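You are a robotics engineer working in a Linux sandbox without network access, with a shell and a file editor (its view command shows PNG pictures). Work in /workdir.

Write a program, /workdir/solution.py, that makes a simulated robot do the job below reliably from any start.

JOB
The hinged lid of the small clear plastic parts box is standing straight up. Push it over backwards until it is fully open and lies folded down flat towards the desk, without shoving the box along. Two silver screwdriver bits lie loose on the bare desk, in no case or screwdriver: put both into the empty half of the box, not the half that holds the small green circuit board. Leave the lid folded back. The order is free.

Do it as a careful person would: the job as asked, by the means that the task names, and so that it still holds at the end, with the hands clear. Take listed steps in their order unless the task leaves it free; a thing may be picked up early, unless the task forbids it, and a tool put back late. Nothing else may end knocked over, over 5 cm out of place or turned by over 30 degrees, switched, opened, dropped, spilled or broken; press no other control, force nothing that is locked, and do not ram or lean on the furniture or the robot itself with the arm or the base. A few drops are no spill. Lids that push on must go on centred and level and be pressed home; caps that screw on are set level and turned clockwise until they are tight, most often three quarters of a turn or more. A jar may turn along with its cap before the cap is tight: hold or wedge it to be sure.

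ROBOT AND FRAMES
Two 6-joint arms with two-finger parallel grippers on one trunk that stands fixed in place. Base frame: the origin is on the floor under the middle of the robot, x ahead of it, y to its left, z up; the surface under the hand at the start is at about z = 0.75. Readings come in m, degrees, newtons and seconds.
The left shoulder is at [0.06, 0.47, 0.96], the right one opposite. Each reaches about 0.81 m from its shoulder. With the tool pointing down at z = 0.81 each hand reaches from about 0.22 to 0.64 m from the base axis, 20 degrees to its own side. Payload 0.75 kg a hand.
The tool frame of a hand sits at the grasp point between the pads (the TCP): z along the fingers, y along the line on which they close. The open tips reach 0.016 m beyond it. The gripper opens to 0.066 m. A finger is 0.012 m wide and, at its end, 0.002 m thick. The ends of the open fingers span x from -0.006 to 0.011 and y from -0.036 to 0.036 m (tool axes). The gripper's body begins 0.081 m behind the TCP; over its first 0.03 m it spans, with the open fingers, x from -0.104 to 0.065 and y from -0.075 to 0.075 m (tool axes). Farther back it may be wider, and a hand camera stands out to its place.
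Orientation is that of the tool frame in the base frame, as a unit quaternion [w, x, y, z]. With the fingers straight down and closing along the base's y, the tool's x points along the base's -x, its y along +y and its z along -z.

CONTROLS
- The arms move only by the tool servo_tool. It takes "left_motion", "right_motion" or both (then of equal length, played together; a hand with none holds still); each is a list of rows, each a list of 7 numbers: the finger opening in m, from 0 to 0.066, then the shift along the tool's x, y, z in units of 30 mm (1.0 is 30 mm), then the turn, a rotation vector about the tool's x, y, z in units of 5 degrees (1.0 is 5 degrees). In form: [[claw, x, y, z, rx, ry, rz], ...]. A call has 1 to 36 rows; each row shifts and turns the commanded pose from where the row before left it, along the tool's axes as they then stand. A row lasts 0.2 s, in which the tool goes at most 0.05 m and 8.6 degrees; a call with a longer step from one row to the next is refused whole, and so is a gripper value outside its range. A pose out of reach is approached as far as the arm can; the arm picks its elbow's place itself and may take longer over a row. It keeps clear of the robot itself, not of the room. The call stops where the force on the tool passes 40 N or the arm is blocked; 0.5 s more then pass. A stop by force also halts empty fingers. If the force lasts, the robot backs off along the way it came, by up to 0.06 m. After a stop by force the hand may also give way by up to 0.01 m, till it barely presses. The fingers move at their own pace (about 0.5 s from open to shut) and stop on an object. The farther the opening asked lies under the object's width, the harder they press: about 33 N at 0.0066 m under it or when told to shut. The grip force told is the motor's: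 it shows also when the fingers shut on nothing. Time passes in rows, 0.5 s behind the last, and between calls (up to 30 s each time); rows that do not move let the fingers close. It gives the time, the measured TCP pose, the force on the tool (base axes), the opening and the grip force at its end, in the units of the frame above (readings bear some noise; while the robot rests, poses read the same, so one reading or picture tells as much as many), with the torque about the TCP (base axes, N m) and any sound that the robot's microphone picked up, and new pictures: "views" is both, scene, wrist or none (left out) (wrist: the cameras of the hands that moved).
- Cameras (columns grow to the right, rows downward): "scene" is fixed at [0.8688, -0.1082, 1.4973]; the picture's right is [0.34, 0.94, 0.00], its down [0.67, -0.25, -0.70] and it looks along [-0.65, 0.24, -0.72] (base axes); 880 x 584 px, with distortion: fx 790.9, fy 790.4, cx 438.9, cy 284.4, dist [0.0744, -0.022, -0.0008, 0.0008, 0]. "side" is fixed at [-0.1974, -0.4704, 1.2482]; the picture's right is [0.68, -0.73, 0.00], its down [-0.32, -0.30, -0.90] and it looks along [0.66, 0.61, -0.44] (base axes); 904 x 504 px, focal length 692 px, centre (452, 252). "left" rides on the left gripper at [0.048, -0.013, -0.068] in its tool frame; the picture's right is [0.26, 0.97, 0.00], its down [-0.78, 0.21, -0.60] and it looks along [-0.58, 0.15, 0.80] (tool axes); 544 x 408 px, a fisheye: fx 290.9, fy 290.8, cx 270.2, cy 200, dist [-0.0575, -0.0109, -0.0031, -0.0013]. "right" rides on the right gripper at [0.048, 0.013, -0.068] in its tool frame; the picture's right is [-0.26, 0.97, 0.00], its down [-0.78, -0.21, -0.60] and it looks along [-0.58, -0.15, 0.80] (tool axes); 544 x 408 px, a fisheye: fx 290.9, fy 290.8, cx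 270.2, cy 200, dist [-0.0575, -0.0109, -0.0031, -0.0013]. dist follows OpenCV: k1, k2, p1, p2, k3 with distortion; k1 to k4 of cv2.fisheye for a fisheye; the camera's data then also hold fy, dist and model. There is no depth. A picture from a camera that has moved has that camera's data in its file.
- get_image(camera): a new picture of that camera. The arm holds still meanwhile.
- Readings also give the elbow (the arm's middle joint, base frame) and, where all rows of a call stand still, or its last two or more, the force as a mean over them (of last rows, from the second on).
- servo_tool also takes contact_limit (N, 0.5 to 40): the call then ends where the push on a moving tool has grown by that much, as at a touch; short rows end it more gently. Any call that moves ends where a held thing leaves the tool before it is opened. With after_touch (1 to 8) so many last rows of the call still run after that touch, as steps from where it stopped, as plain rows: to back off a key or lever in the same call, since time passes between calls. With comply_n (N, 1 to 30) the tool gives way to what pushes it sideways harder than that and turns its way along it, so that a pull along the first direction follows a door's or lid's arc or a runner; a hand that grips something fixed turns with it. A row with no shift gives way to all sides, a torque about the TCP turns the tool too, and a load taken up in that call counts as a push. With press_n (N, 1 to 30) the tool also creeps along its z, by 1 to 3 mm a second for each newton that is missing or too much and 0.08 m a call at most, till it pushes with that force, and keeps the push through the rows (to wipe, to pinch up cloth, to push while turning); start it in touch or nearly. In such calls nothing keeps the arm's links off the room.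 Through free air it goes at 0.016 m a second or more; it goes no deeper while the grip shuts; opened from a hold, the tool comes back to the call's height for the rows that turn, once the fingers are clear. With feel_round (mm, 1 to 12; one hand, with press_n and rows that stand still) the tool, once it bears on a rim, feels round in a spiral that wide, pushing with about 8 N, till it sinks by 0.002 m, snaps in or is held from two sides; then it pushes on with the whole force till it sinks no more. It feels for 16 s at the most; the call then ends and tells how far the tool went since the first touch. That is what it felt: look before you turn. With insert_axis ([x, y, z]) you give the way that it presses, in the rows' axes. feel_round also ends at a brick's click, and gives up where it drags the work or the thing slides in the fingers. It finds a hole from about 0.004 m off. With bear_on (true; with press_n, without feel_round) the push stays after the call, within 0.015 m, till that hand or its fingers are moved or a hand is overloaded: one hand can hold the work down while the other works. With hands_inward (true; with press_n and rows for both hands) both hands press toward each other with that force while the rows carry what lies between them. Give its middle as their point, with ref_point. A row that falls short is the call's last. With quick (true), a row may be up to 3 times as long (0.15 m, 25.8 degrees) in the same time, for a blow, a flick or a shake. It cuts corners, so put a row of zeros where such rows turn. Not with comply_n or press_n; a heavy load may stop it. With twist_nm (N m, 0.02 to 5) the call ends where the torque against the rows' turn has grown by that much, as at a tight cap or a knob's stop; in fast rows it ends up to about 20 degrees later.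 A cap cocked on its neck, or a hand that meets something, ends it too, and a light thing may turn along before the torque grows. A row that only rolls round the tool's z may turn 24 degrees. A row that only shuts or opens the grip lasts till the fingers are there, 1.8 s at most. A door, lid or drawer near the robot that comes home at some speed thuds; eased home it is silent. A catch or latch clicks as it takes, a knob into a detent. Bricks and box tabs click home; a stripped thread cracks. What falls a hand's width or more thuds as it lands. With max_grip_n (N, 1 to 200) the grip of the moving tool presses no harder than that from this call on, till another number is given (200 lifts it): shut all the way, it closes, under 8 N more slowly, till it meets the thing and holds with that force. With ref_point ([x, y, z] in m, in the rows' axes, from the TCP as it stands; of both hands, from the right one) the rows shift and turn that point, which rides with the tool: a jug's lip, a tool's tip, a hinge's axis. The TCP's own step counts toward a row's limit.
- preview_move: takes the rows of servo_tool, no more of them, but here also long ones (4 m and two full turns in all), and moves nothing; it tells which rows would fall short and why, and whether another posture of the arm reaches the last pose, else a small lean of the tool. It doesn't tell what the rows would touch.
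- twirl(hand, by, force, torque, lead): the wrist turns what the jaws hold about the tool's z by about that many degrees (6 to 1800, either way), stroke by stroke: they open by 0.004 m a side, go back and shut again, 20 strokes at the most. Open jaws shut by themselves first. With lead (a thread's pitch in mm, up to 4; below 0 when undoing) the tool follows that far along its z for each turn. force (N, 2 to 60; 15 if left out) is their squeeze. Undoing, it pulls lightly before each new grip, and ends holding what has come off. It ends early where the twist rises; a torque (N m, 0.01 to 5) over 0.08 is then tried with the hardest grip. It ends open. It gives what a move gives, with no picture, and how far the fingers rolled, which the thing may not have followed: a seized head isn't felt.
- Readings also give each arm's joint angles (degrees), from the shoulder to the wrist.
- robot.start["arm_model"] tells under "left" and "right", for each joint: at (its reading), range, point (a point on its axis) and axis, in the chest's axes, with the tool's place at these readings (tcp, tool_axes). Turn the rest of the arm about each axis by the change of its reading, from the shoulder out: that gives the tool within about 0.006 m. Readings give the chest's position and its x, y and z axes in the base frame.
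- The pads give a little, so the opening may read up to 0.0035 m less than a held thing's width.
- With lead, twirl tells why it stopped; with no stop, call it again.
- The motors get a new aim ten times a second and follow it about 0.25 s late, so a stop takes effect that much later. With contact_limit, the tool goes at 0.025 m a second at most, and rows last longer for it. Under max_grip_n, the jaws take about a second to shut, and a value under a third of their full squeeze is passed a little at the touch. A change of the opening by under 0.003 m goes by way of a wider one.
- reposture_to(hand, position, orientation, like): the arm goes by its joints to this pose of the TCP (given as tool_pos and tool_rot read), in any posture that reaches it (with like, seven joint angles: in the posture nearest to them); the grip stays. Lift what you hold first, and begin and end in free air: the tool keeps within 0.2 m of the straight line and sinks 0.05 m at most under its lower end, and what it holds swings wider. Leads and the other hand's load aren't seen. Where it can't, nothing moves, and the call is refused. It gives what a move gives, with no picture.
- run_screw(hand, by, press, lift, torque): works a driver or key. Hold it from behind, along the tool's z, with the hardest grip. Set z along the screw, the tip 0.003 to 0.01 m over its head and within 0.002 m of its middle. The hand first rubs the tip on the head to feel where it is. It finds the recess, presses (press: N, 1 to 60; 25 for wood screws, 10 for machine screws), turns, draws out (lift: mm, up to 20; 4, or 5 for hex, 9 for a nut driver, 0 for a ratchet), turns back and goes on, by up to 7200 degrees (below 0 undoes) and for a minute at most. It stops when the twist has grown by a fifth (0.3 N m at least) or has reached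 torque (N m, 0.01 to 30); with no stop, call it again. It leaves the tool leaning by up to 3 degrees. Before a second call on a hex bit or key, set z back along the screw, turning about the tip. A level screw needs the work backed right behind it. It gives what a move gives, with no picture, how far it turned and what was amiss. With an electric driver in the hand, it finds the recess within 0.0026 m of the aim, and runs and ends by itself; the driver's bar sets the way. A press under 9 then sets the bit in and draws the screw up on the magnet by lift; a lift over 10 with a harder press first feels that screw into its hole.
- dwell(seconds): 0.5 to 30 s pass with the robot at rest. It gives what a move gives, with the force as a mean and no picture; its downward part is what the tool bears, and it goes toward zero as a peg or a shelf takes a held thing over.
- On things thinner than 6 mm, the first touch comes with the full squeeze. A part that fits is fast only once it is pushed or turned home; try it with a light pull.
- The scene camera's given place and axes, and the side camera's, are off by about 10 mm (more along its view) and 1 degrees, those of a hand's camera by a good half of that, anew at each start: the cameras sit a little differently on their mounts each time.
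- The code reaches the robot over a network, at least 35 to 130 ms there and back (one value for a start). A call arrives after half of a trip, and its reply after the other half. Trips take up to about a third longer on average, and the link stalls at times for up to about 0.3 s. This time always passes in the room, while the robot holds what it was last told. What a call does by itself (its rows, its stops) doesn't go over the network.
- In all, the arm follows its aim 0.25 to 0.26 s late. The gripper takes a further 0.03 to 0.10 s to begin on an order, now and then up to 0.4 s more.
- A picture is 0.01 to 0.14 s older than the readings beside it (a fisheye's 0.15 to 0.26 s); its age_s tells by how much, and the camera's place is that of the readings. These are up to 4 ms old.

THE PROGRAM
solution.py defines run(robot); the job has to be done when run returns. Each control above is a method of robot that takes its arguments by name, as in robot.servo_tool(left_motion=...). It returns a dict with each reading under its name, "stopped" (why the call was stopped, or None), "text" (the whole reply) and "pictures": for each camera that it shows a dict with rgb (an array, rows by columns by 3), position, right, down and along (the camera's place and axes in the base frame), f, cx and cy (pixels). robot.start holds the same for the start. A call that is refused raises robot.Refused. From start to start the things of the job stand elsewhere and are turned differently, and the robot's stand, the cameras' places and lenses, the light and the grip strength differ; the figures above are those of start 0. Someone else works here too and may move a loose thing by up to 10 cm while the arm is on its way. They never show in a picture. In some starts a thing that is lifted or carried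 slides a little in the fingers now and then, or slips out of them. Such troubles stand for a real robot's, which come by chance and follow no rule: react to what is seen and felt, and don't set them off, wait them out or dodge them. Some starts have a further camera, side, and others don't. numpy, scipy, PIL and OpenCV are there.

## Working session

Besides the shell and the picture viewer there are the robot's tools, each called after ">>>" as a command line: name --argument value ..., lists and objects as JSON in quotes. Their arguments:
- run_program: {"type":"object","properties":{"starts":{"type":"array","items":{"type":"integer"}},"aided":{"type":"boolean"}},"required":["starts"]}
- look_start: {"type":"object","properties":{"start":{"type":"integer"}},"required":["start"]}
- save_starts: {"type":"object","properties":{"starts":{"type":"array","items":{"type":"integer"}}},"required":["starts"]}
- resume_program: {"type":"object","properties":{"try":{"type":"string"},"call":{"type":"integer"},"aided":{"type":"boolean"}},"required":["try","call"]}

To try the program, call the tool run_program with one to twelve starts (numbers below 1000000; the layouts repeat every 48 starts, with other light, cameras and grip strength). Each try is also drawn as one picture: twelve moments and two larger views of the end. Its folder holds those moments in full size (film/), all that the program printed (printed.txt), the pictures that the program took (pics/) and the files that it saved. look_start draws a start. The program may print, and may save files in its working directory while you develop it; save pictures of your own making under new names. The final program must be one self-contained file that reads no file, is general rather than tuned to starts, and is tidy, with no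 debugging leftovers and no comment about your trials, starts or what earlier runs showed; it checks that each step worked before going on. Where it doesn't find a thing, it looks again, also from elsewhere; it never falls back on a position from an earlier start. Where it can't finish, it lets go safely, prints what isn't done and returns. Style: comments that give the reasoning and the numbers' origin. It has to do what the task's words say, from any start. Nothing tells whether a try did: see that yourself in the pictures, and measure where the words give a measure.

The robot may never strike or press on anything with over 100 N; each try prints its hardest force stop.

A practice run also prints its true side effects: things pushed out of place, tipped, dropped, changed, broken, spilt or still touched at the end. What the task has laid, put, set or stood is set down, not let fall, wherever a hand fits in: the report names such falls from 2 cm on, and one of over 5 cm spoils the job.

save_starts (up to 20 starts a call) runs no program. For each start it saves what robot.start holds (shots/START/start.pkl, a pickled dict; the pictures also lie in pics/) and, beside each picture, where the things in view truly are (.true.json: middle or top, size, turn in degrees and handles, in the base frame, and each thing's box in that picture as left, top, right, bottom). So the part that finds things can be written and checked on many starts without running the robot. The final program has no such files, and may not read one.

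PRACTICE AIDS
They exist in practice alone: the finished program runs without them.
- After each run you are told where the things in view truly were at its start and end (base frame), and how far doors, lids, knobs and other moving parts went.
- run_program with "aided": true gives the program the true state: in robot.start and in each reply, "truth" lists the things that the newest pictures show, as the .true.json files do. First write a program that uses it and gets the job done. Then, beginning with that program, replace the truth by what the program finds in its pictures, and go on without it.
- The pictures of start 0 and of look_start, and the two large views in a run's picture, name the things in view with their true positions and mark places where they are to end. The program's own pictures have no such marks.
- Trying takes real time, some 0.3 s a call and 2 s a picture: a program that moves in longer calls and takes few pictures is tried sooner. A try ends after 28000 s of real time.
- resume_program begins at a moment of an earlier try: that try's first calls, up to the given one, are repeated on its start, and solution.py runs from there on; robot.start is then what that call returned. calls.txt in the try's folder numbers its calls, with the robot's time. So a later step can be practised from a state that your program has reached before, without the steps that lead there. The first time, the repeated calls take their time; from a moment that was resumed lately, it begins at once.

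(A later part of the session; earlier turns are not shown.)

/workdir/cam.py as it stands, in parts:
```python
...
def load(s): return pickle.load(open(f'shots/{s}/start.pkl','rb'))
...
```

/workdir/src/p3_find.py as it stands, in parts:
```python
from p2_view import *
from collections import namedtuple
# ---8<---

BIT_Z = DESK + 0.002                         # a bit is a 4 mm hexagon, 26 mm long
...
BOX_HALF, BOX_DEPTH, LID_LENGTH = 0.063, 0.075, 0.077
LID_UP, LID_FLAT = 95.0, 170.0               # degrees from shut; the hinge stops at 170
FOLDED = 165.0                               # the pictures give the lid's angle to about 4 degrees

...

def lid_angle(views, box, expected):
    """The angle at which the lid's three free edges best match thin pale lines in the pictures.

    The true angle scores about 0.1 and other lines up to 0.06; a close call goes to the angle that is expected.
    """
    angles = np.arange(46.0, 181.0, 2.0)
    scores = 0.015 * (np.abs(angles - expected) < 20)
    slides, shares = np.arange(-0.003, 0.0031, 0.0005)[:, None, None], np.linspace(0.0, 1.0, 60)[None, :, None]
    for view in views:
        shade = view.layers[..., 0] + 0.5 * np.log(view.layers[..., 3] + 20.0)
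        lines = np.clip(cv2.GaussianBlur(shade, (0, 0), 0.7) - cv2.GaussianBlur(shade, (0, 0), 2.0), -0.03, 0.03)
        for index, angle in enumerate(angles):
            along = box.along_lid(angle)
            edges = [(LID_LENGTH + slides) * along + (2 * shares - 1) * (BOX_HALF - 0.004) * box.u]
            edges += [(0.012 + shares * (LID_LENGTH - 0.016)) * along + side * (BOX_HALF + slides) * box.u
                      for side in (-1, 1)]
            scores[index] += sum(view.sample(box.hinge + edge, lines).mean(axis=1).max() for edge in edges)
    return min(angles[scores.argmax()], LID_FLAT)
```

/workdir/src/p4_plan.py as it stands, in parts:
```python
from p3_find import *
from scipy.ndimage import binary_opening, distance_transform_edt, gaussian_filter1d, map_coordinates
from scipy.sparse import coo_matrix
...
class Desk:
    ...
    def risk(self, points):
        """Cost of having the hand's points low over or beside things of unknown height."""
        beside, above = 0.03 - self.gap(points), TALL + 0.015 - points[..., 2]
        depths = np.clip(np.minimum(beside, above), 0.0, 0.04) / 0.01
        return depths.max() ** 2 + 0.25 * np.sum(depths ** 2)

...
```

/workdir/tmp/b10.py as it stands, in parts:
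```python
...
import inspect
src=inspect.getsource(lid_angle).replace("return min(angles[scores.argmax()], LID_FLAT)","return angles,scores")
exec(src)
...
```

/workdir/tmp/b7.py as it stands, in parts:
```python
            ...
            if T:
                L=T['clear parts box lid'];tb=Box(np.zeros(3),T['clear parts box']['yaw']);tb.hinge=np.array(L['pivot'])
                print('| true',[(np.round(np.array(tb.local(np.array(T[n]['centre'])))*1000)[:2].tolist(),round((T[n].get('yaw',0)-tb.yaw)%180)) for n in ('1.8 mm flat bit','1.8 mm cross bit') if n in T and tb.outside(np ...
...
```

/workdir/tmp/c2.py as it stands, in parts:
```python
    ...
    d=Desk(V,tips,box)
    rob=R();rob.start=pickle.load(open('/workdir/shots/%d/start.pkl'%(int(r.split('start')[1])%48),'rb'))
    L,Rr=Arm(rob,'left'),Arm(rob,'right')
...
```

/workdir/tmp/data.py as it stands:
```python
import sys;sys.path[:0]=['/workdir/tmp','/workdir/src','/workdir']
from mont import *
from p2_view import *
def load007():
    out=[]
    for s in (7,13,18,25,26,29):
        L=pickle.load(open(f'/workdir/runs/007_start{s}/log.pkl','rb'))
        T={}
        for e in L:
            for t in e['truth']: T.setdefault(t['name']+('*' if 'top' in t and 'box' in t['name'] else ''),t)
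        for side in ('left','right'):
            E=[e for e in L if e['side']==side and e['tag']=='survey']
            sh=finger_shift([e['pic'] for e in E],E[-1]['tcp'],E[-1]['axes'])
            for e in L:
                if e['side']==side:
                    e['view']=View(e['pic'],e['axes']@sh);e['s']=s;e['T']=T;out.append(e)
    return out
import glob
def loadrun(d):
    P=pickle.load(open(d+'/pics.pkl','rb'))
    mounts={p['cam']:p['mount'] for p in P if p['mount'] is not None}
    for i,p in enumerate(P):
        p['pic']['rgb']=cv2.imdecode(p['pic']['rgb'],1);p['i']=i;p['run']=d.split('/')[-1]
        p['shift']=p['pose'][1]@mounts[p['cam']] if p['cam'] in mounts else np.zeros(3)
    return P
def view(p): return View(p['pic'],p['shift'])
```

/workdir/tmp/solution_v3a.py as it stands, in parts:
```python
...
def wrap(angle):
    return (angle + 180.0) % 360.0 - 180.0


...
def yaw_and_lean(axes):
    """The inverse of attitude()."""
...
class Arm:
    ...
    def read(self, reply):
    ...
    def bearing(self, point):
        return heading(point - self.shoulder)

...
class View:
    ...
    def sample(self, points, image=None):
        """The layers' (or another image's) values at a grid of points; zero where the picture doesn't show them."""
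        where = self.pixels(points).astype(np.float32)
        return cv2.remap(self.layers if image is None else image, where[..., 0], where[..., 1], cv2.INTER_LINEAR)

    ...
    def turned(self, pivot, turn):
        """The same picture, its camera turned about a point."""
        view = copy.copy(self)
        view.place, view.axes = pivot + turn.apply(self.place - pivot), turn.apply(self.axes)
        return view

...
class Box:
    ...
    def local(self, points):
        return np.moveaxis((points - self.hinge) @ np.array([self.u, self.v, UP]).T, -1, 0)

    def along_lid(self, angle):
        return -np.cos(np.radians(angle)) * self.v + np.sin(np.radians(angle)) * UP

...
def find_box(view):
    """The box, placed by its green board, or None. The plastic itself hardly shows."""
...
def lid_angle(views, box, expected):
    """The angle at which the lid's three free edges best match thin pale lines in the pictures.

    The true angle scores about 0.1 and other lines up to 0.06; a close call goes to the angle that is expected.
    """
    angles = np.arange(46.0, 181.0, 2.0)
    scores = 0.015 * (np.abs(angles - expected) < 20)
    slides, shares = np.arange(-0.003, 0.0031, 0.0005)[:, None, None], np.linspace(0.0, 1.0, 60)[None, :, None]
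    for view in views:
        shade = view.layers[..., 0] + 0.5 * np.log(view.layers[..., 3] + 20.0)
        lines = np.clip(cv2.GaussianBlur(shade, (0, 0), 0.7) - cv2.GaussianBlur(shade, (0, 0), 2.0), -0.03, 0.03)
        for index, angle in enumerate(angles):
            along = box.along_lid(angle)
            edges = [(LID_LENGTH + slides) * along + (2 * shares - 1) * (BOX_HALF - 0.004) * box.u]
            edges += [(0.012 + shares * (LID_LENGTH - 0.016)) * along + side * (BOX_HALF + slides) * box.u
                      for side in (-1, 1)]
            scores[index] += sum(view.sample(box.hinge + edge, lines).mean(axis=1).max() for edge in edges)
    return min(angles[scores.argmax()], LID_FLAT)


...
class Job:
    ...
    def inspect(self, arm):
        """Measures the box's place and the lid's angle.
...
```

```bash
cd /workdir/tmp && cat > c3.py <<'E'
from data import *
import inspect,re
from p4_plan import *
exec(inspect.getsource(lid_angle).replace('return min(angles[scores.argmax()], LID_FLAT)','return angles,scores').replace('scores = 0.015 *','scores = 0.0 *'))
CASES=[]
for r in sys.argv[1:]:
    P=loadrun(r)
    for k,p in enumerate(P):
        if p['stack'][-1]=='inspect' and k+1<len(P) and P[k+1]['stack'][-1]=='inspect' and p['cam']!='scene':
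            q=P[k+1]
            if q['pose'][0][2]-p['pose'][0][2]<0.04: continue
            rob=type('R',(),{})();rob.start=pickle.load(open('/workdir/shots/%d/start.pkl'%(int(r.split('start')[1])%48),'rb'))
            arm=Arm(rob,p['cam'])
            tilt=next((x['tilt'] for x in P[k+2:] if x['cam']==p['cam']),p['tilt'])
            vs=[]
            for x in (p,q):
                tip=x['pose'][0]+x['pose'][1]@TIP
                vs.append(view(x).turned(tip,Rotation.from_rotvec(Rotation.from_euler('z',arm.bearing(tip),degrees=True).apply(tilt))))
            b=find_box(vs[0])
            if b is None: continue
            a,s=lid_angle(vs,b,0);L=q['T']['clear parts box lid'];t=L['now']
            far=np.abs(a-a[s.argmax()])>20
            face=abs(wrap(yaw_and_lean(p['pose'][1])[0]-b.yaw-90))<90
            CASES.append(dict(run=p['run'],k=k,vs=vs,b=b,t=t,face=face))
            if not face: print(p['run'],k,'true %.0f'%t,'best %.0f %.3f'%(a[s.argmax()],s.max()),'2nd %.0f %.3f'%(a[far][s[far].argmax()],s[far].max()),'err',np.round(np.array(b.local(np.array(L['pivot'])))*1000)[:2],'yaw %.1f'%wrap(b.yaw-q['T']['clear parts box']['yaw']),(s[np.abs(a-t)<15]*1000).astype(int))
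pickle.dump(CASES,open('lidcases.pkl','wb'))
E
python c3.py ../runs/017*
```

```text
017_start127 16 true 95 best 92 0.052 2nd 54 0.046 err [-1. -0.] yaw -0.5 [ 13  23  20  16  24  52 -30 -50  -4   6   8   8  11  18  16]
017_start127 25 true 95 best 92 0.069 2nd 54 0.048 err [-1. -2.] yaw -0.7 [ 13  16  21  23  15  68 -16   8 -10   4  22  21  22  18  21]
017_start127 30 true 95 best 56 0.045 2nd 94 0.044 err [-2.  1.] yaw -0.4 [17 23 16 27 28 32 43  6 -3  3  3 19 19 19 22]
017_start127 32 true 170 best 160 0.085 2nd 70 0.044 err [ 3. -1.] yaw 0.1 [82 83 85 81 67 57 56 59 76 81 77 74 68]
017_start127 37 true 170 best 160 0.078 2nd 82 0.037 err [ 3. -2.] yaw 0.1 [75 77 78 75 62 55 54 51 68 77 72 67 60]
017_start127 39 true 170 best 166 0.093 2nd 72 0.038 err [2. 4.] yaw 0.1 [76 86 88 87 88 92 89 80 82 86 83 78 71]
017_start132 16 true 95 best 86 0.037 2nd 62 0.033 err [ 2. -3.] yaw 4.4 [19 26 31 37 33 22 35 13 -9 20 -1  9  0 20 12]
017_start132 25 true 95 best 82 0.033 2nd 122 0.030 err [-2. -7.] yaw 4.4 [28 33 31 18 23  8 16 -6  5  3  8 19 13 16 21]
017_start132 30 true 95 best 92 0.041 2nd 126 0.035 err [-1. -3.] yaw 4.4 [24 24 22 35 29 20 40 16 -9 12  1  8  4 24 13]
017_start132 32 true 170 best 172 0.102 2nd 150 0.036 err [-2. -2.] yaw 4.4 [ 79  84  88  87  73  53  71  96 102  97  92  82  73]
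017_start136 16 true 95 best 94 0.071 2nd 62 0.038 err [ 5. -4.] yaw -1.6 [18 21 14 11  6 19 27 71 -6 33  1 15 23  9 17]
017_start136 21 true 95 best 94 0.056 2nd 62 0.041 err [ 4. -2.] yaw -1.6 [18  8  9 18 18 19 33 56 42 15 -4 12 -2 13 14]
017_start136 23 true 59 best 56 0.074 2nd 120 0.034 err [ 4. -3.] yaw -1.6 [54 55 56 56 62 74 72 67 65 23 15 29 36 33]
017_start136 32 true 59 best 60 0.080 2nd 118 0.036 err [ 4. -3.] yaw -1.6 [43 45 46 49 54 74 75 79 72 34 24 21 35 32]
017_start136 41 true 59 best 60 0.073 2nd 126 0.036 err [ 4. -5.] yaw -1.6 [44 45 46 49 66 71 71 73 55 18 14 34 33 28]
017_start136 46 true 59 best 58 0.077 2nd 118 0.034 err [ 4. -6.] yaw -1.6 [49 51 52 65 70 77 77 75 68 30 19 28 32 29]
017_start136 48 true 99 best 98 0.093 2nd 60 0.040 err [ 5. -3.] yaw -0.9 [  7   8  17  21  27  22  27  93 -47  -8 -21  11  16  20  21]
017_start136 53 true 99 best 98 0.083 2nd 60 0.042 err [ 5. -5.] yaw -1.6 [ 11  15  12  20  24  21  46  83 -29 -19   2   9  17  26  29]
017_start136 55 true 170 best 166 0.121 2nd 86 0.041 err [ 7. -5.] yaw -0.8 [100 103 101 108 118 121 117 111 100  98  91  80  68]
017_start139 16 true 95 best 94 0.082 2nd 136 0.041 err [ 5. -7.] yaw 2.4 [ 13  18  32  26  34  75  82 -13  15  -6  -8  -1   9  11]
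017_start139 21 true 95 best 94 0.102 2nd 58 0.035 err [ 4. -6.] yaw 2.0 [ 13  15  15  19  39  49 102 -33   0 -11 -15  -4  13  15]
017_start139 23 true 63 best 60 0.108 2nd 128 0.036 err [ 5. -7.] yaw 2.0 [ 64  68  73  74  81 100 107  97  95  73  74  64  45  32  22]
017_start139 32 true 63 best 58 0.101 2nd 136 0.039 err [ 4. -9.] yaw 2.0 [ 64  70  75  77  77 101  97  95  93  59  64  54  50  22   9]
017_start139 37 true 63 best 60 0.102 2nd 136 0.039 err [ 4. -8.] yaw 2.0 [ 67  69  71  72  79  97 101  96  94  63  68  60  54  30  22]
017_start139 39 true 98 best 98 0.102 2nd 138 0.035 err [ 5. -3.] yaw 2.0 [  0  16  21  15  34  41  37 102 -34 -41 -21 -15   3   8  12]
017_start139 44 true 98 best 96 0.110 2nd 138 0.036 err [ 3. -7.] yaw 2.0 [ 11   5  15  22  16  26 109 -42 -39 -24  -1   0   9  13  14]
017_start139 46 true 170 best 162 0.114 2nd 72 0.054 err [ 4. -8.] yaw 2.5 [110 110 110 113 100  92 101 109 108 105 103 100  93]
017_start139 51 true 170 best 156 0.103 2nd 178 0.093 err [  4. -10.] yaw 2.8 [102 101  98  72  62  76  93 101 101 100  97  92  87]
017_start139 53 true 170 best 164 0.123 2nd 76 0.040 err [ 4. -8.] yaw 2.0 [104 107 114 121 122 114 107 110 110 108 106 100  94]
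017_start139 58 true 170 best 162 0.115 2nd 58 0.034 err [ 3. -9.] yaw 2.0 [ 98 104 114 115 103 102 108 107 105 102  99  95  86]
017_start139 60 true 170 best 158 0.111 2nd 180 0.093 err [ 7. -5.] yaw 2.8 [108 111 109 105 104  93  77  89 102 105 103  99  92]
017_start139 65 true 170 best 162 0.125 2nd 82 0.039 err [ 3. -9.] yaw 2.0 [101 109 117 124 104 105 108 108 107 106 100  95  88]
017_start139 67 true 170 best 160 0.113 2nd 72 0.057 err [ 4. -9.] yaw 2.0 [104 107 112 109  96  96 106 106 106 105 102  99  93]
017_start139 72 true 170 best 158 0.105 2nd 180 0.082 err [  2. -13.] yaw 2.0 [100 104  89  89  95 103 104 104 102  99  95  89  81]
017_start152 16 true 95 best 94 0.045 2nd 64 0.043 err [ 3. -6.] yaw 2.3 [17 15 23 28 29 21 44 45  0 25 24 19 29 22 18]
017_start152 25 true 95 best 62 0.042 2nd 98 0.041 err [ 3. -6.] yaw 2.3 [19 14 14 15 20 20 31 25 21 40 -9  0  7 20 17]
017_start152 30 true 95 best 94 0.043 2nd 64 0.041 err [ 4. -3.] yaw 2.5 [25 15  6 14 18 17 19 42 -4 37 37 19 32 11 19]
017_start152 32 true 170 best 170 0.106 2nd 84 0.042 err [ 2. -6.] yaw 3.2 [ 80  79  87  66  80 101 105 106 105 102  95  86  74]
017_start155 16 true 95 best 94 0.105 2nd 64 0.039 err [ 7. -2.] yaw 0.4 [  2   8  10   6  10  16  30 105  19  -2   9 -26   8   1  -1]
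017_start155 21 true 95 best 94 0.105 2nd 62 0.042 err [ 8. -2.] yaw 0.4 [  7  13  12   4   4  22  42 105 -15  -7 -28   5 -10  13  27]
017_start155 23 true 61 best 60 0.080 2nd 108 0.030 err [ 8. -3.] yaw 1.4 [41 41 43 46 53 79 80 74 75 33 29 33 31 21 14]
017_start155 33 true 61 best 60 0.079 2nd 108 0.032 err [ 8. -3.] yaw 1.4 [27 34 40 45 66 78 78 76 65 29 15 31 32 30 13]
017_start155 38 true 61 best 62 0.077 2nd 110 0.029 err [ 7. -3.] yaw 1.4 [31 29 31 35 54 73 76 77 70 35 24 30 32 28 11]
017_start155 40 true 98 best 96 0.066 2nd 60 0.047 err [ 6. -3.] yaw 0.4 [ 15  12   8  19  15  21  66 -19 -50  -5 -17   7  26  18  15]
017_start155 45 true 98 best 98 0.093 2nd 64 0.043 err [ 7. -1.] yaw 0.4 [  9  10   1   7  15  16  42  93 -53  -6  -3 -12  11  21  13]
017_start155 47 true 170 best 168 0.158 2nd 76 0.040 err [8. 0.] yaw 1.3 [ 88  95 101 108 118 137 158 149 114  99  92  83  71]
```

```bash
cd /workdir/tmp && python c3.py ../runs/017* ../runs/016* ../runs/014* >/dev/null && cat > c4.py <<'E'
from data import *
from p4_plan import *
from scipy.ndimage import maximum_filter1d
C=pickle.load(open('lidcases.pkl','rb'))
angles=np.arange(46.0,181.0,1.0)
def curves(views,box):
    out=np.zeros((2,3,len(angles),13))
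    slides, shares = np.arange(-0.003, 0.0031, 0.0005)[:, None, None], np.linspace(0.0, 1.0, 60)[None, :, None]
    for k,view in enumerate(views):
        shade = view.layers[..., 0] + 0.5 * np.log(view.layers[..., 3] + 20.0)
        lines = np.clip(cv2.GaussianBlur(shade, (0, 0), 0.7) - cv2.GaussianBlur(shade, (0, 0), 2.0), -0.03, 0.03)
        for index, angle in enumerate(angles):
            along = box.along_lid(angle)
            edges = [(LID_LENGTH + slides) * along + (2 * shares - 1) * (BOX_HALF - 0.004) * box.u]
            edges += [(0.012 + shares * (LID_LENGTH - 0.016)) * along + side * (BOX_HALF + slides) * box.u for side in (-1, 1)]
            for e,edge in enumerate(edges): out[k,e,index]=view.sample(box.hinge + edge, lines).mean(axis=1)
    return out
R=[(c['run'],c['k'],c['t'],c['face'],curves(c['vs'],c['b'])) for c in C]
pickle.dump(R,open('lidcurves.pkl','wb'))
E
python c4.py; cat > c5.py <<'E'
import pickle,numpy as np
from scipy.ndimage import maximum_filter1d,gaussian_filter1d
R=pickle.load(open('lidcurves.pkl','rb'));angles=np.arange(46.0,181.0,1.0)
for w in (1,3,5,7):
  for mode in ('arg','cen'):
    E={'up':[],'tip':[],'flat':[]};M=[]
    for run,k,t,face,c in R:
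        if not face and not run.startswith('017'): continue
        s=maximum_filter1d(c.max(axis=3),w,axis=2).sum(axis=(0,1))
        near=np.abs(angles-t)<20
        M.append((s[near].max()-s[~near].max(),run,k,t))
        s=s*near
        if mode=='arg': a=angles[s.argmax()]
        else:
            wt=np.maximum(s-0.8*s.max(),0);a=np.average(angles,weights=wt)
        E['tip' if t<80 else 'up' if t<120 else 'flat'].append(min(a,170)-t)
    M.sort()
    print(w,mode,{k:(round(np.min(v),1),round(np.mean(v),1),round(np.max(v),1)) for k,v in E.items()},[round(m[0],3) for m in M[:7]])
E
python c5.py | sed 's/np.float64//g'
```

```text
1 arg {'up': ((-13.8), (-1.8), (2.2)), 'tip': ((-4.8), (-0.7), (2.0)), 'flat': ((-13.0), (-4.2), (0.0))} [(0.002), (0.005), (0.005), (0.005), (0.006), (0.006), (0.018)]
1 cen {'up': ((-10.2), (-1.8), (1.5)), 'tip': ((-2.4), (-0.7), (1.9)), 'flat': ((-6.5), (-2.7), (0.0))} [(0.002), (0.005), (0.005), (0.005), (0.006), (0.006), (0.018)]
3 arg {'up': ((-4.0), (-1.2), (6.2)), 'tip': ((-4.1), (-1.3), (2.0)), 'flat': ((-14.0), (-4.2), (0.0))} [(0.008), (0.011), (0.011), (0.012), (0.013), (0.015), (0.017)]
3 cen {'up': ((-7.8), (-1.6), (2.8)), 'tip': ((-2.7), (-0.8), (1.9)), 'flat': ((-7.8), (-3.0), (0.0))} [(0.008), (0.011), (0.011), (0.012), (0.013), (0.015), (0.017)]
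5 arg {'up': ((-5.0), (-1.8), (4.2)), 'tip': ((-6.8), (-1.7), (2.0)), 'flat': ((-10.0), (-2.7), (0.0))} [(0.002), (0.01), (0.011), (0.014), (0.015), (0.017), (0.017)]
5 cen {'up': ((-3.1), (-1.3), (3.7)), 'tip': ((-3.2), (-0.8), (1.9)), 'flat': ((-9.0), (-3.1), (0.0))} [(0.002), (0.01), (0.011), (0.014), (0.015), (0.017), (0.017)]
7 arg {'up': ((-6.8), (-2.4), (3.2)), 'tip': ((-7.8), (-1.8), (5.0)), 'flat': ((-9.0), (-2.6), (0.0))} [(-0.004), (0.01), (0.011), (0.012), (0.013), (0.017), (0.017)]
7 cen {'up': ((-3.3), (-1.4), (3.1)), 'tip': ((-3.6), (-0.8), (2.3)), 'flat': ((-9.3), (-2.9), (0.0))} [(-0.004), (0.01), (0.011), (0.012), (0.013), (0.017), (0.017)]
```

```bash
cd /workdir && python - <<'E'
def sub(f,a,b,n=1):
    s=open(f).read(); assert s.count(a)>=1,(f,a); open(f,'w').write(s.replace(a,b) if n==0 else s.replace(a,b,n))
f='src/p3_find.py'
a=open(f).read()
i=a.index('def lid_angle(')
a=a[:i]+'''def lid_angle(views, box, expected):
    """The angle at which the lid's three free edges best match thin pale lines in the pictures.

    The true angle scores about 0.1 and other lines up to 0.07; a close call goes to the angle that is expected.
    """
    angles = np.arange(46.0, 181.0)
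    slides, shares = np.arange(-0.003, 0.0031, 0.0005)[:, None, None], np.linspace(0.0, 1.0, 60)[None, :, None]
    matches = []
    for view in views:
        shade = view.layers[..., 0] + 0.5 * np.log(view.layers[..., 3] + 20.0)
        lines = np.clip(cv2.GaussianBlur(shade, (0, 0), 0.7) - cv2.GaussianBlur(shade, (0, 0), 2.0), -0.03, 0.03)
        for angle in angles:
            along = box.along_lid(angle)
            edges = [(LID_LENGTH + slides) * along + (2 * shares - 1) * (BOX_HALF - 0.004) * box.u]
            edges += [(0.012 + shares * (LID_LENGTH - 0.016)) * along + side * (BOX_HALF + slides) * box.u
                      for side in (-1, 1)]
            matches.append([view.sample(box.hinge + edge, lines).mean(axis=1).max() for edge in edges])
    # Each edge may be 3 mm and 2 degrees off by itself, as the box's place is not known any better.
    scores = maximum_filter1d(np.reshape(matches, (len(views), len(angles), 3)), 5, axis=1).sum(axis=(0, 2))
    best = np.argmax(scores + 0.015 * (np.abs(angles - expected) < 20))
    peak = np.maximum(scores - 0.8 * scores[best], 1e-9) * (np.abs(angles - angles[best]) < 20)
    return min(np.average(angles, weights=peak), LID_FLAT)
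'''
open(f,'w').write(a)
sub(f,'from collections import namedtuple\n','from collections import namedtuple\nfrom scipy.ndimage import maximum_filter1d\n')
sub(f,'FOLDED = 165.0                               # the pictures give the lid\'s angle to about 4 degrees','FOLDED = 159.0                               # from above, the pictures give a flat lid\'s angle to about 10 degrees')
sub('build.py','from scipy.ndimage import binary_opening, distance_transform_edt, gaussian_filter1d, map_coordinates','from scipy.ndimage import binary_opening, distance_transform_edt, gaussian_filter1d, map_coordinates, maximum_filter1d')
sub('src/p4_plan.py','TALL + 0.015 - points[..., 2]','TALL + 0.018 - points[..., 2]')
E
cd tmp && cat > c6.py <<'E'
from data import *
from p4_plan import *
C=pickle.load(open('lidcases.pkl','rb'))
e=[]
for c in C:
    if not c['face'] and not c['run'].startswith('017'): continue
    x=min((60,95,170),key=lambda a:abs(a-c['t']))
    r=[lid_angle(c['vs'],c['b'],a)-c['t'] for a in (60,95,170)]
    e.append(r[(60,95,170).index(x)])
    if max(map(abs,r))>9: print(c['run'],c['k'],c['t'],np.round(r))
print(len(e),np.min(e),np.max(e))
E
python c6.py; cd ..; python build.py dev; grep -h -A1 '<inspect' runs/017_start1{27,39}/dev.txt | head -0; for s in 127 139 132 152; do awk '/fold_lid/{f=1} f&&/pic/{print FILENAME, $5; exit}' runs/017_start$s/dev.txt; done
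```

```text
016_start126 16 94.8 [-23.  -1.  -1.]
016_start126 21 94.8 [-25.  -2.  -2.]
93 -8.966993025160235 3.7223114346564756
runs/017_start127/dev.txt 170.0
runs/017_start139/dev.txt 170.0
runs/017_start132/dev.txt 170.0
runs/017_start152/dev.txt 170.0
```

>>> run_program --starts '[141,145,148,153,154,120,173,174,182,133]' --aided true

```text
start 141: the program ran to its end; ended at 416 s after 285 calls; force stops 0; side effects: none; picture: runs/018_start141/film.png
truly, at the start (base frame, m): clear parts box lid middle [0.382, -0.142, 0.811], turned to 95.0 degrees (shut 0.0, open 170.0); 1.8 mm flat bit middle [0.399, -0.227, 0.752], turned -60.0 degrees; clear parts box top [0.369, -0.093, 0.752], turned 159.0 degrees; 1.8 mm cross bit middle [0.606, 0.204, 0.752], turned 174.0 degrees; rear right second propeller blade middle [0.363, 0.164, 0.8], turned to -0.0 degrees (shut 0.0, open 360.0); tool roll pocket flap middle [0.427, 0.041, 0.758], turned to -0.0 degrees (shut 150.0, open 0.0); pry tool middle [0.461, 0.112, 0.771], turned -90.0 degrees; rear right first propeller blade middle [0.389, 0.198, 0.8], turned to 0.0 degrees (shut 0.0, open 360.0); rear right motor middle [0.362, 0.197, 0.794], turned to 0.0 degrees (shut 0.0, open 360.0); battery door middle [0.391, 0.157, 0.76], turned to -0.0 degrees (shut 75.0, open 0.0); front right second propeller blade middle [0.496, 0.182, 0.821], turned to -0.0 degrees (shut 0.0, open 360.0); clear parts box middle [0.397, -0.103, 0.761], turned 159.0 degrees; rear right drone arm middle [0.373, 0.219, 0.785], turned to 0.0 degrees (shut 0.0, open 100.0); small bit case middle [0.508, 0.07, 0.757], turned -61.0 degrees; drone top cover middle [0.461, 0.163, 0.766], turned 97.0 degrees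; spare motor board middle [0.426, -0.117, 0.755], turned -110.0 degrees
truly, at the end (base frame, m): clear parts box lid middle [0.373, -0.174, 0.78], turned to 170.0 degrees (shut 0.0, open 170.0); 1.8 mm flat bit middle [0.367, -0.084, 0.754], turned 160.0 degrees; clear parts box top [0.372, -0.092, 0.752], turned 159.0 degrees; 1.8 mm cross bit middle [0.374, -0.105, 0.754], turned -25.0 degrees; chipped propeller blade middle [0.333, 0.348, 0.8], turned to -0.0 degrees (shut 0.0, open 360.0); rear left first propeller blade middle [0.353, 0.352, 0.799], turned to 0.0 degrees (shut 0.0, open 360.0); rear left motor middle [0.342, 0.377, 0.793], turned to 0.0 degrees (shut 0.0, open 360.0); rear left drone arm middle [0.357, 0.359, 0.784], turned to 0.0 degrees (shut 0.0, open 100.0); front left second propeller blade middle [0.459, 0.359, 0.821], turned to 0.0 degrees (shut 0.0, open 360.0); front left first propeller blade middle [0.46, 0.369, 0.819], turned to 0.0 degrees (shut 0.0, open 360.0); front left motor middle [0.471, 0.388, 0.814], turned to -0.0 degrees (shut 0.0, open 360.0); soldering station middle [0.435, -0.35, 0.796], turned 90.0 degrees; 6 mm nut driver bit middle [0.35, 0.307, 0.767], turned -89.0 degrees; 5.5 mm nut driver bit middle [0.351, 0.298, 0.767], turned -89.0 degrees; 4.5 mm nut driver bit middle [0.35, 0.29, 0.767], turned -89.0 degrees; front left drone arm middle [0.467, 0.374, 0.8], turned to 0.0 degrees (shut 0.0, open 100.0)
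truly, parts that move: clear parts box lid turns from 0 (shut) to 170 (open) degrees: 95 at the start, 67 to 170 on the way, 170 at the end; rear right second propeller blade turns from 0 (shut) to 360 (open) degrees: -0 at the start, -0 to -0 on the way, -0 at the end; tool roll pocket flap turns from 150 (shut) to 0 (open) degrees: -0 at the start, -0 to -0 on the way, -0 at the end; rear right first propeller blade turns from 0 (shut) to 360 (open) degrees: 0 at the start, 0 to 0 on the way, 0 at the end; rear right motor turns from 0 (shut) to 360 (open) degrees: 0 at the start, 0 to 0 on the way, 0 at the end; battery door turns from 75 (shut) to 0 (open) degrees: -0 at the start, -0 to -0 on the way, -0 at the end; front right second propeller blade turns from 0 (shut) to 360 (open) degrees: -0 at the start, -0 to -0 on the way, -0 at the end; rear right drone arm turns from 0 (shut) to 100 (open) degrees: 0 at the start, 0 to 0 on the way, 0 at the end
Setback: the fingers missed the bit.
Setback: the fingers missed the bit.
Done: the lid lies flat and both bits are in the box.

start 145: the program ran to its end; ended at 317 s after 210 calls; force stops 0; side effects: none; picture: runs/018_start145/film.png
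truly, at the start (base frame, m): clear parts box lid middle [0.393, -0.148, 0.811], turned to 94.8 degrees (shut 0.0, open 170.0); 1.8 mm flat bit middle [0.349, -0.177, 0.752], turned -60.0 degrees; clear parts box top [0.362, -0.108, 0.752], turned -178.0 degrees; 1.8 mm cross bit middle [0.556, 0.254, 0.752], turned 174.0 degrees; tool roll pocket flap middle [0.377, 0.091, 0.758], turned to -0.0 degrees (shut 150.0, open 0.0); pry tool middle [0.411, 0.162, 0.771], turned -90.0 degrees; rear right second propeller blade middle [0.313, 0.214, 0.8], turned to -0.0 degrees (shut 0.0, open 360.0); small bit case middle [0.458, 0.12, 0.757], turned -61.0 degrees; front right second propeller blade middle [0.446, 0.232, 0.821], turned to -0.0 degrees (shut 0.0, open 360.0); rear right first propeller blade middle [0.339, 0.248, 0.8], turned to 0.0 degrees (shut 0.0, open 360.0); battery door middle [0.341, 0.207, 0.76], turned to -0.0 degrees (shut 75.0, open 0.0); 3.2 mm hex bit middle [0.493, 0.104, 0.765], turned -61.0 degrees; rear right motor middle [0.312, 0.247, 0.794], turned to 0.0 degrees (shut 0.0, open 360.0); 2.7 mm hex bit middle [0.489, 0.132, 0.765], turned -61.0 degrees; 3.1 mm star bit middle [0.492, 0.126, 0.765], turned -61.0 degrees; 3.2 mm star bit middle [0.495, 0.12, 0.765], turned -61.0 degrees
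truly, at the end (base frame, m): clear parts box lid middle [0.399, -0.182, 0.78], turned to 170.0 degrees (shut 0.0, open 170.0); 1.8 mm flat bit middle [0.354, -0.112, 0.754], turned 2.0 degrees; clear parts box top [0.366, -0.107, 0.752], turned -178.0 degrees; 1.8 mm cross bit middle [0.384, -0.113, 0.754], turned -1.0 degrees; front left second propeller blade middle [0.409, 0.409, 0.821], turned to 0.0 degrees (shut 0.0, open 360.0); front left first propeller blade middle [0.41, 0.419, 0.819], turned to 0.0 degrees (shut 0.0, open 360.0); rear left first propeller blade middle [0.303, 0.402, 0.799], turned to 0.0 degrees (shut 0.0, open 360.0); chipped propeller blade middle [0.283, 0.398, 0.8], turned to -0.0 degrees (shut 0.0, open 360.0); camera drone middle [0.387, 0.344, 0.789], turned -87.0 degrees; front left motor middle [0.421, 0.438, 0.814], turned to -0.0 degrees (shut 0.0, open 360.0); rear left motor middle [0.292, 0.427, 0.793], turned to 0.0 degrees (shut 0.0, open 360.0); rear left drone arm middle [0.307, 0.409, 0.784], turned to 0.0 degrees (shut 0.0, open 100.0); soldering station middle [0.385, -0.3, 0.796], turned 90.0 degrees; front left drone arm middle [0.417, 0.424, 0.8], turned to 0.0 degrees (shut 0.0, open 100.0); 6 mm nut driver bit middle [0.3, 0.357, 0.767], turned -89.0 degrees; rear right first propeller blade middle [0.339, 0.248, 0.8], turned to 0.0 degrees (shut 0.0, open 360.0)
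truly, parts that move: clear parts box lid turns from 0 (shut) to 170 (open) degrees: 94.8 at the start, 63.1 to 170 on the way, 170 at the end; tool roll pocket flap turns from 150 (shut) to 0 (open) degrees: -0 at the start, -0 to -0 on the way, -0 at the end; rear right second propeller blade turns from 0 (shut) to 360 (open) degrees: -0 at the start, -0 to -0 on the way, -0 at the end; front right second propeller blade turns from 0 (shut) to 360 (open) degrees: -0 at the start, -0 to -0 on the way, -0 at the end; rear right first propeller blade turns from 0 (shut) to 360 (open) degrees: 0 at the start, 0 to 0 on the way, 0 at the end; battery door turns from 75 (shut) to 0 (open) degrees: -0 at the start, -0 to -0 on the way, -0 at the end; rear right motor turns from 0 (shut) to 360 (open) degrees: 0 at the start, 0 to 0 on the way, 0 at the end; soldering station power button slides from 0 (shut) to 2 (open) mm: -0 at the start, -0 to -0 on the way, -0 at the end
Done: the lid lies flat and both bits are in the box.

start 148: the program ran to its end; ended at 410 s after 288 calls; force stops 0; side effects: none; picture: runs/018_start148/film.png
truly, at the start (base frame, m): clear parts box lid middle [0.265, -0.135, 0.811], turned to 95.1 degrees (shut 0.0, open 170.0); 1.8 mm flat bit middle [0.299, -0.227, 0.752], turned -60.0 degrees; clear parts box top [0.27, -0.084, 0.752], turned 139.0 degrees; 1.8 mm cross bit middle [0.506, 0.204, 0.752], turned 174.0 degrees; soldering station middle [0.335, -0.35, 0.796], turned 90.0 degrees; soldering station power button middle [0.395, -0.381, 0.783], slid to -0.0 (shut 0.0, open 0.002); temperature dial middle [0.403, -0.33, 0.775], turned to -0.0 degrees (shut -60.0, open 60.0); tool roll pocket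 flap middle [0.327, 0.041, 0.758], turned to -0.0 degrees (shut 150.0, open 0.0); soldering station plug middle [0.372, -0.56, 0.835], turned -180.0 degrees; rear right second propeller blade middle [0.263, 0.164, 0.8], turned to -0.0 degrees (shut 0.0, open 360.0); clear parts box middle [0.293, -0.103, 0.761], turned 139.0 degrees; pry tool middle [0.361, 0.112, 0.771], turned -90.0 degrees; front right second propeller blade middle [0.396, 0.182, 0.821], turned to -0.0 degrees (shut 0.0, open 360.0); fume fan plug middle [0.468, -0.56, 0.835], turned 180.0 degrees; spare motor board middle [0.316, -0.125, 0.755], turned -129.0 degrees; small bit case middle [0.408, 0.07, 0.757], turned -61.0 degrees
truly, at the end (base frame, m): clear parts box lid middle [0.246, -0.161, 0.78], turned to 170.0 degrees (shut 0.0, open 170.0); 1.8 mm flat bit middle [0.265, -0.086, 0.754], turned -39.0 degrees; clear parts box top [0.273, -0.084, 0.752], turned 139.0 degrees; 1.8 mm cross bit middle [0.271, -0.094, 0.754], turned -39.0 degrees; front left second propeller blade middle [0.359, 0.36, 0.821], turned to 0.0 degrees (shut 0.0, open 360.0); front left first propeller blade middle [0.36, 0.369, 0.819], turned to 0.0 degrees (shut 0.0, open 360.0); front left motor middle [0.371, 0.388, 0.814], turned to -0.0 degrees (shut 0.0, open 360.0); front left drone arm middle [0.367, 0.374, 0.8], turned to 0.0 degrees (shut 0.0, open 100.0); soldering station middle [0.335, -0.35, 0.796], turned 90.0 degrees; rear left first propeller blade middle [0.252, 0.352, 0.799], turned to 0.0 degrees (shut 0.0, open 360.0); chipped propeller blade middle [0.233, 0.348, 0.8], turned to -0.0 degrees (shut 0.0, open 360.0); camera drone middle [0.337, 0.295, 0.789], turned -87.0 degrees; rear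 left motor middle [0.242, 0.377, 0.793], turned to 0.0 degrees (shut 0.0, open 360.0); drone camera middle [0.401, 0.304, 0.791], turned to 0.0 degrees (shut 0.0, open -85.0); rear left drone arm middle [0.257, 0.359, 0.784], turned to 0.0 degrees (shut 0.0, open 100.0); soldering station power button middle [0.395, -0.381, 0.783], slid to -0.0 (shut 0.0, open 0.002)
truly, parts that move: clear parts box lid turns from 0 (shut) to 170 (open) degrees: 95.1 at the start, 65.6 to 170 on the way, 170 at the end; soldering station power button slides from 0 (shut) to 2 (open) mm: -0 at the start, -0 to -0 on the way, -0 at the end; temperature dial turns from -60 (shut) to 60 (open) degrees: -0 at the start, -0 to -0 on the way, -0 at the end; tool roll pocket flap turns from 150 (shut) to 0 (open) degrees: -0 at the start, -0 to -0 on the way, -0 at the end; rear right second propeller blade turns from 0 (shut) to 360 (open) degrees: -0 at the start, -0 to -0 on the way, -0 at the end; front right second propeller blade turns from 0 (shut) to 360 (open) degrees: -0 at the start, -0 to -0 on the way, -0 at the end; chipped propeller blade turns from 0 (shut) to 360 (open) degrees: -0 at the start, -0 to -0 on the way, -0 at the end; rear left first propeller blade turns from 0 (shut) to 360 (open) degrees: 0 at the start, 0 to 0 on the way, 0 at the end
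Done: the lid lies flat and both bits are in the box.

start 153: the program ran to its end; ended at 308 s after 211 calls; force stops 0; side effects: none; picture: runs/018_start153/film.png
truly, at the start (base frame, m): clear parts box lid middle [0.331, -0.079, 0.811], turned to 94.8 degrees (shut 0.0, open 170.0); 1.8 mm flat bit middle [0.299, -0.127, 0.752], turned -60.0 degrees; clear parts box top [0.312, -0.031, 0.752], turned 166.0 degrees; 1.8 mm cross bit middle [0.506, 0.304, 0.752], turned 174.0 degrees; soldering station middle [0.335, -0.25, 0.796], turned 90.0 degrees; temperature dial middle [0.403, -0.23, 0.775], turned to -0.0 degrees (shut -60.0, open 60.0); soldering station power button middle [0.395, -0.281, 0.783], slid to -0.0 (shut 0.0, open 0.002); soldering iron middle [0.528, -0.173, 0.787], turned -90.0 degrees; soldering iron stand middle [0.521, -0.172, 0.777], turned -90.0 degrees; soldering station plug middle [0.372, -0.46, 0.835], turned 180.0 degrees; brass wool pot middle [0.512, -0.29, 0.767], turned -90.0 degrees; spare motor board middle [0.371, -0.047, 0.755], turned -104.0 degrees; tool roll pocket flap middle [0.327, 0.141, 0.758], turned to -0.0 degrees (shut 150.0, open 0.0); clear parts box middle [0.341, -0.039, 0.761], turned 166.0 degrees; soldering station cord middle [0.353, -0.39, 0.762]; rear right second propeller blade middle [0.263, 0.264, 0.8], turned to -0.0 degrees (shut 0.0, open 360.0)
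truly, at the end (base frame, m): clear parts box lid middle [0.326, -0.114, 0.78], turned to 170.0 degrees (shut 0.0, open 170.0); 1.8 mm flat bit middle [0.296, -0.035, 0.754], turned -11.0 degrees; clear parts box top [0.315, -0.033, 0.752], turned 166.0 degrees; 1.8 mm cross bit middle [0.312, -0.024, 0.754], turned 168.0 degrees; soldering station plug middle [0.372, -0.46, 0.835], turned 180.0 degrees; front right motor middle [0.388, 0.312, 0.815], turned to 0.0 degrees (shut 0.0, open 360.0); front right first propeller blade middle [0.413, 0.32, 0.821], turned to -0.0 degrees (shut 0.0, open 360.0); front right second propeller blade middle [0.396, 0.282, 0.821], turned to -0.0 degrees (shut 0.0, open 360.0); front right drone arm middle [0.382, 0.326, 0.801], turned to 0.0 degrees (shut 0.0, open 100.0); front left second propeller blade middle [0.359, 0.459, 0.821], turned to 0.0 degrees (shut 0.0, open 360.0); rear right first propeller blade middle [0.289, 0.298, 0.8], turned to 0.0 degrees (shut 0.0, open 360.0); front left first propeller blade middle [0.36, 0.469, 0.819], turned to 0.0 degrees (shut 0.0, open 360.0); camera drone middle [0.337, 0.394, 0.789], turned -87.0 degrees; drone camera middle [0.401, 0.404, 0.791], turned to 0.0 degrees (shut 0.0, open -85.0); rear right motor middle [0.262, 0.297, 0.794], turned to 0.0 degrees (shut 0.0, open 360.0); rear right drone arm middle [0.273, 0.319, 0.785], turned to 0.0 degrees (shut 0.0, open 100.0)
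truly, parts that move: clear parts box lid turns from 0 (shut) to 170 (open) degrees: 94.8 at the start, 61.7 to 170 on the way, 170 at the end; temperature dial turns from -60 (shut) to 60 (open) degrees: -0 at the start, -0 to -0 on the way, -0 at the end; soldering station power button slides from 0 (shut) to 2 (open) mm: -0 at the start, -0 to -0 on the way, -0 at the end; tool roll pocket flap turns from 150 (shut) to 0 (open) degrees: -0 at the start, -0 to -0 on the way, -0 at the end; rear right second propeller blade turns from 0 (shut) to 360 (open) degrees: -0 at the start, -0 to -0 on the way, -0 at the end; rear right first propeller blade turns from 0 (shut) to 360 (open) degrees: 0 at the start, 0 to 0 on the way, 0 at the end; rear right motor turns from 0 (shut) to 360 (open) degrees: 0 at the start, 0 to 0 on the way, 0 at the end; rear right drone arm turns from 0 (shut) to 100 (open) degrees: 0 at the start, 0 to 0 on the way, 0 at the end
Done: the lid lies flat and both bits are in the box.

start 154: the program ran to its end; ended at 352 s after 242 calls; force stops 0; side effects: none; picture: runs/018_start154/film.png
truly, at the start (base frame, m): clear parts box lid middle [0.371, -0.148, 0.811], turned to 95.0 degrees (shut 0.0, open 170.0); 1.8 mm flat bit middle [0.349, -0.227, 0.752], turned -60.0 degrees; clear parts box top [0.329, -0.119, 0.752], turned -159.0 degrees; 1.8 mm cross bit middle [0.556, 0.204, 0.752], turned 174.0 degrees; rear right second propeller blade middle [0.313, 0.164, 0.8], turned to -0.0 degrees (shut 0.0, open 360.0); tool roll pocket flap middle [0.377, 0.041, 0.758], turned to -0.0 degrees (shut 150.0, open 0.0); pry tool middle [0.411, 0.112, 0.771], turned -90.0 degrees; front right second propeller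 blade middle [0.446, 0.182, 0.821], turned to -0.0 degrees (shut 0.0, open 360.0); rear right first propeller blade middle [0.339, 0.198, 0.8], turned to 0.0 degrees (shut 0.0, open 360.0); rear right motor middle [0.312, 0.197, 0.794], turned to 0.0 degrees (shut 0.0, open 360.0); battery door middle [0.341, 0.157, 0.76], turned to -0.0 degrees (shut 75.0, open 0.0); front right motor middle [0.438, 0.212, 0.815], turned to 0.0 degrees (shut 0.0, open 360.0); drone top cover middle [0.411, 0.163, 0.766], turned 97.0 degrees; small bit case middle [0.458, 0.07, 0.757], turned -61.0 degrees; soldering station middle [0.385, -0.35, 0.796], turned 90.0 degrees; rear right drone arm middle [0.323, 0.219, 0.785], turned to 0.0 degrees (shut 0.0, open 100.0)
truly, at the end (base frame, m): clear parts box lid middle [0.389, -0.178, 0.78], turned to 170.0 degrees (shut 0.0, open 170.0); 1.8 mm flat bit middle [0.318, -0.136, 0.754], turned -143.0 degrees; clear parts box top [0.334, -0.118, 0.752], turned -160.0 degrees; 1.8 mm cross bit middle [0.33, -0.131, 0.754], turned 38.0 degrees; front left second propeller blade middle [0.409, 0.359, 0.821], turned to 0.0 degrees (shut 0.0, open 360.0); front left first propeller blade middle [0.41, 0.369, 0.819], turned to 0.0 degrees (shut 0.0, open 360.0); rear left first propeller blade middle [0.303, 0.352, 0.799], turned to 0.0 degrees (shut 0.0, open 360.0); front left motor middle [0.421, 0.388, 0.814], turned to -0.0 degrees (shut 0.0, open 360.0); chipped propeller blade middle [0.283, 0.348, 0.8], turned to -0.0 degrees (shut 0.0, open 360.0); rear left motor middle [0.292, 0.377, 0.793], turned to 0.0 degrees (shut 0.0, open 360.0); soldering station middle [0.385, -0.35, 0.796], turned 90.0 degrees; front left drone arm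 middle [0.417, 0.374, 0.8], turned to 0.0 degrees (shut 0.0, open 100.0); rear left drone arm middle [0.307, 0.359, 0.784], turned to 0.0 degrees (shut 0.0, open 100.0); camera drone middle [0.387, 0.294, 0.789], turned -87.0 degrees; 4.8 mm nut driver bit middle [0.302, 0.325, 0.767], turned -89.0 degrees; 5 mm nut driver bit middle [0.301, 0.316, 0.767], turned -89.0 degrees
truly, parts that move: clear parts box lid turns from 0 (shut) to 170 (open) degrees: 95 at the start, 62.9 to 170 on the way, 170 at the end; rear right second propeller blade turns from 0 (shut) to 360 (open) degrees: -0 at the start, -0 to -0 on the way, -0 at the end; tool roll pocket flap turns from 150 (shut) to 0 (open) degrees: -0 at the start, -0 to -0 on the way, -0 at the end; front right second propeller blade turns from 0 (shut) to 360 (open) degrees: -0 at the start, -0 to -0 on the way, -0 at the end; rear right first propeller blade turns from 0 (shut) to 360 (open) degrees: 0 at the start, 0 to 0 on the way, 0 at the end; rear right motor turns from 0 (shut) to 360 (open) degrees: 0 at the start, 0 to 0 on the way, 0 at the end; battery door turns from 75 (shut) to 0 (open) degrees: -0 at the start, -0 to -0 on the way, -0 at the end; front right motor turns from 0 (shut) to 360 (open) degrees: 0 at the start, 0 to 0 on the way, 0 at the end
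Setback: the fingers missed the bit.
Setback: the box is no longer where it was.
Done: the lid lies flat and both bits are in the box.

start 120: the program ran to its end; ended at 211 s after 153 calls; force stops 0; side effects: none; picture: runs/018_start120/film.png
truly, at the start (base frame, m): clear parts box lid middle [0.431, -0.13, 0.811], turned to 94.8 degrees (shut 0.0, open 170.0); 1.8 mm flat bit middle [0.349, -0.227, 0.752], turned -60.0 degrees; clear parts box top [0.396, -0.093, 0.752], turned -172.0 degrees; 1.8 mm cross bit middle [0.556, 0.204, 0.752], turned 174.0 degrees; rear right second propeller blade middle [0.313, 0.164, 0.8], turned to -0.0 degrees (shut 0.0, open 360.0); tool roll pocket flap middle [0.377, 0.041, 0.758], turned to -0.0 degrees (shut 150.0, open 0.0); pry tool middle [0.411, 0.112, 0.771], turned -90.0 degrees; front right second propeller blade middle [0.446, 0.182, 0.821], turned to -0.0 degrees (shut 0.0, open 360.0); rear right first propeller blade middle [0.339, 0.198, 0.8], turned to 0.0 degrees (shut 0.0, open 360.0); rear right motor middle [0.312, 0.197, 0.794], turned to 0.0 degrees (shut 0.0, open 360.0); battery door middle [0.341, 0.157, 0.76], turned to -0.0 degrees (shut 75.0, open 0.0); small bit case middle [0.458, 0.07, 0.757], turned -61.0 degrees; drone top cover middle [0.41, 0.163, 0.766], turned 97.0 degrees; front right motor middle [0.438, 0.212, 0.815], turned to 0.0 degrees (shut 0.0, open 360.0); 3.2 mm hex bit middle [0.493, 0.054, 0.765], turned -61.0 degrees; 2.7 mm hex bit middle [0.489, 0.082, 0.765], turned -61.0 degrees
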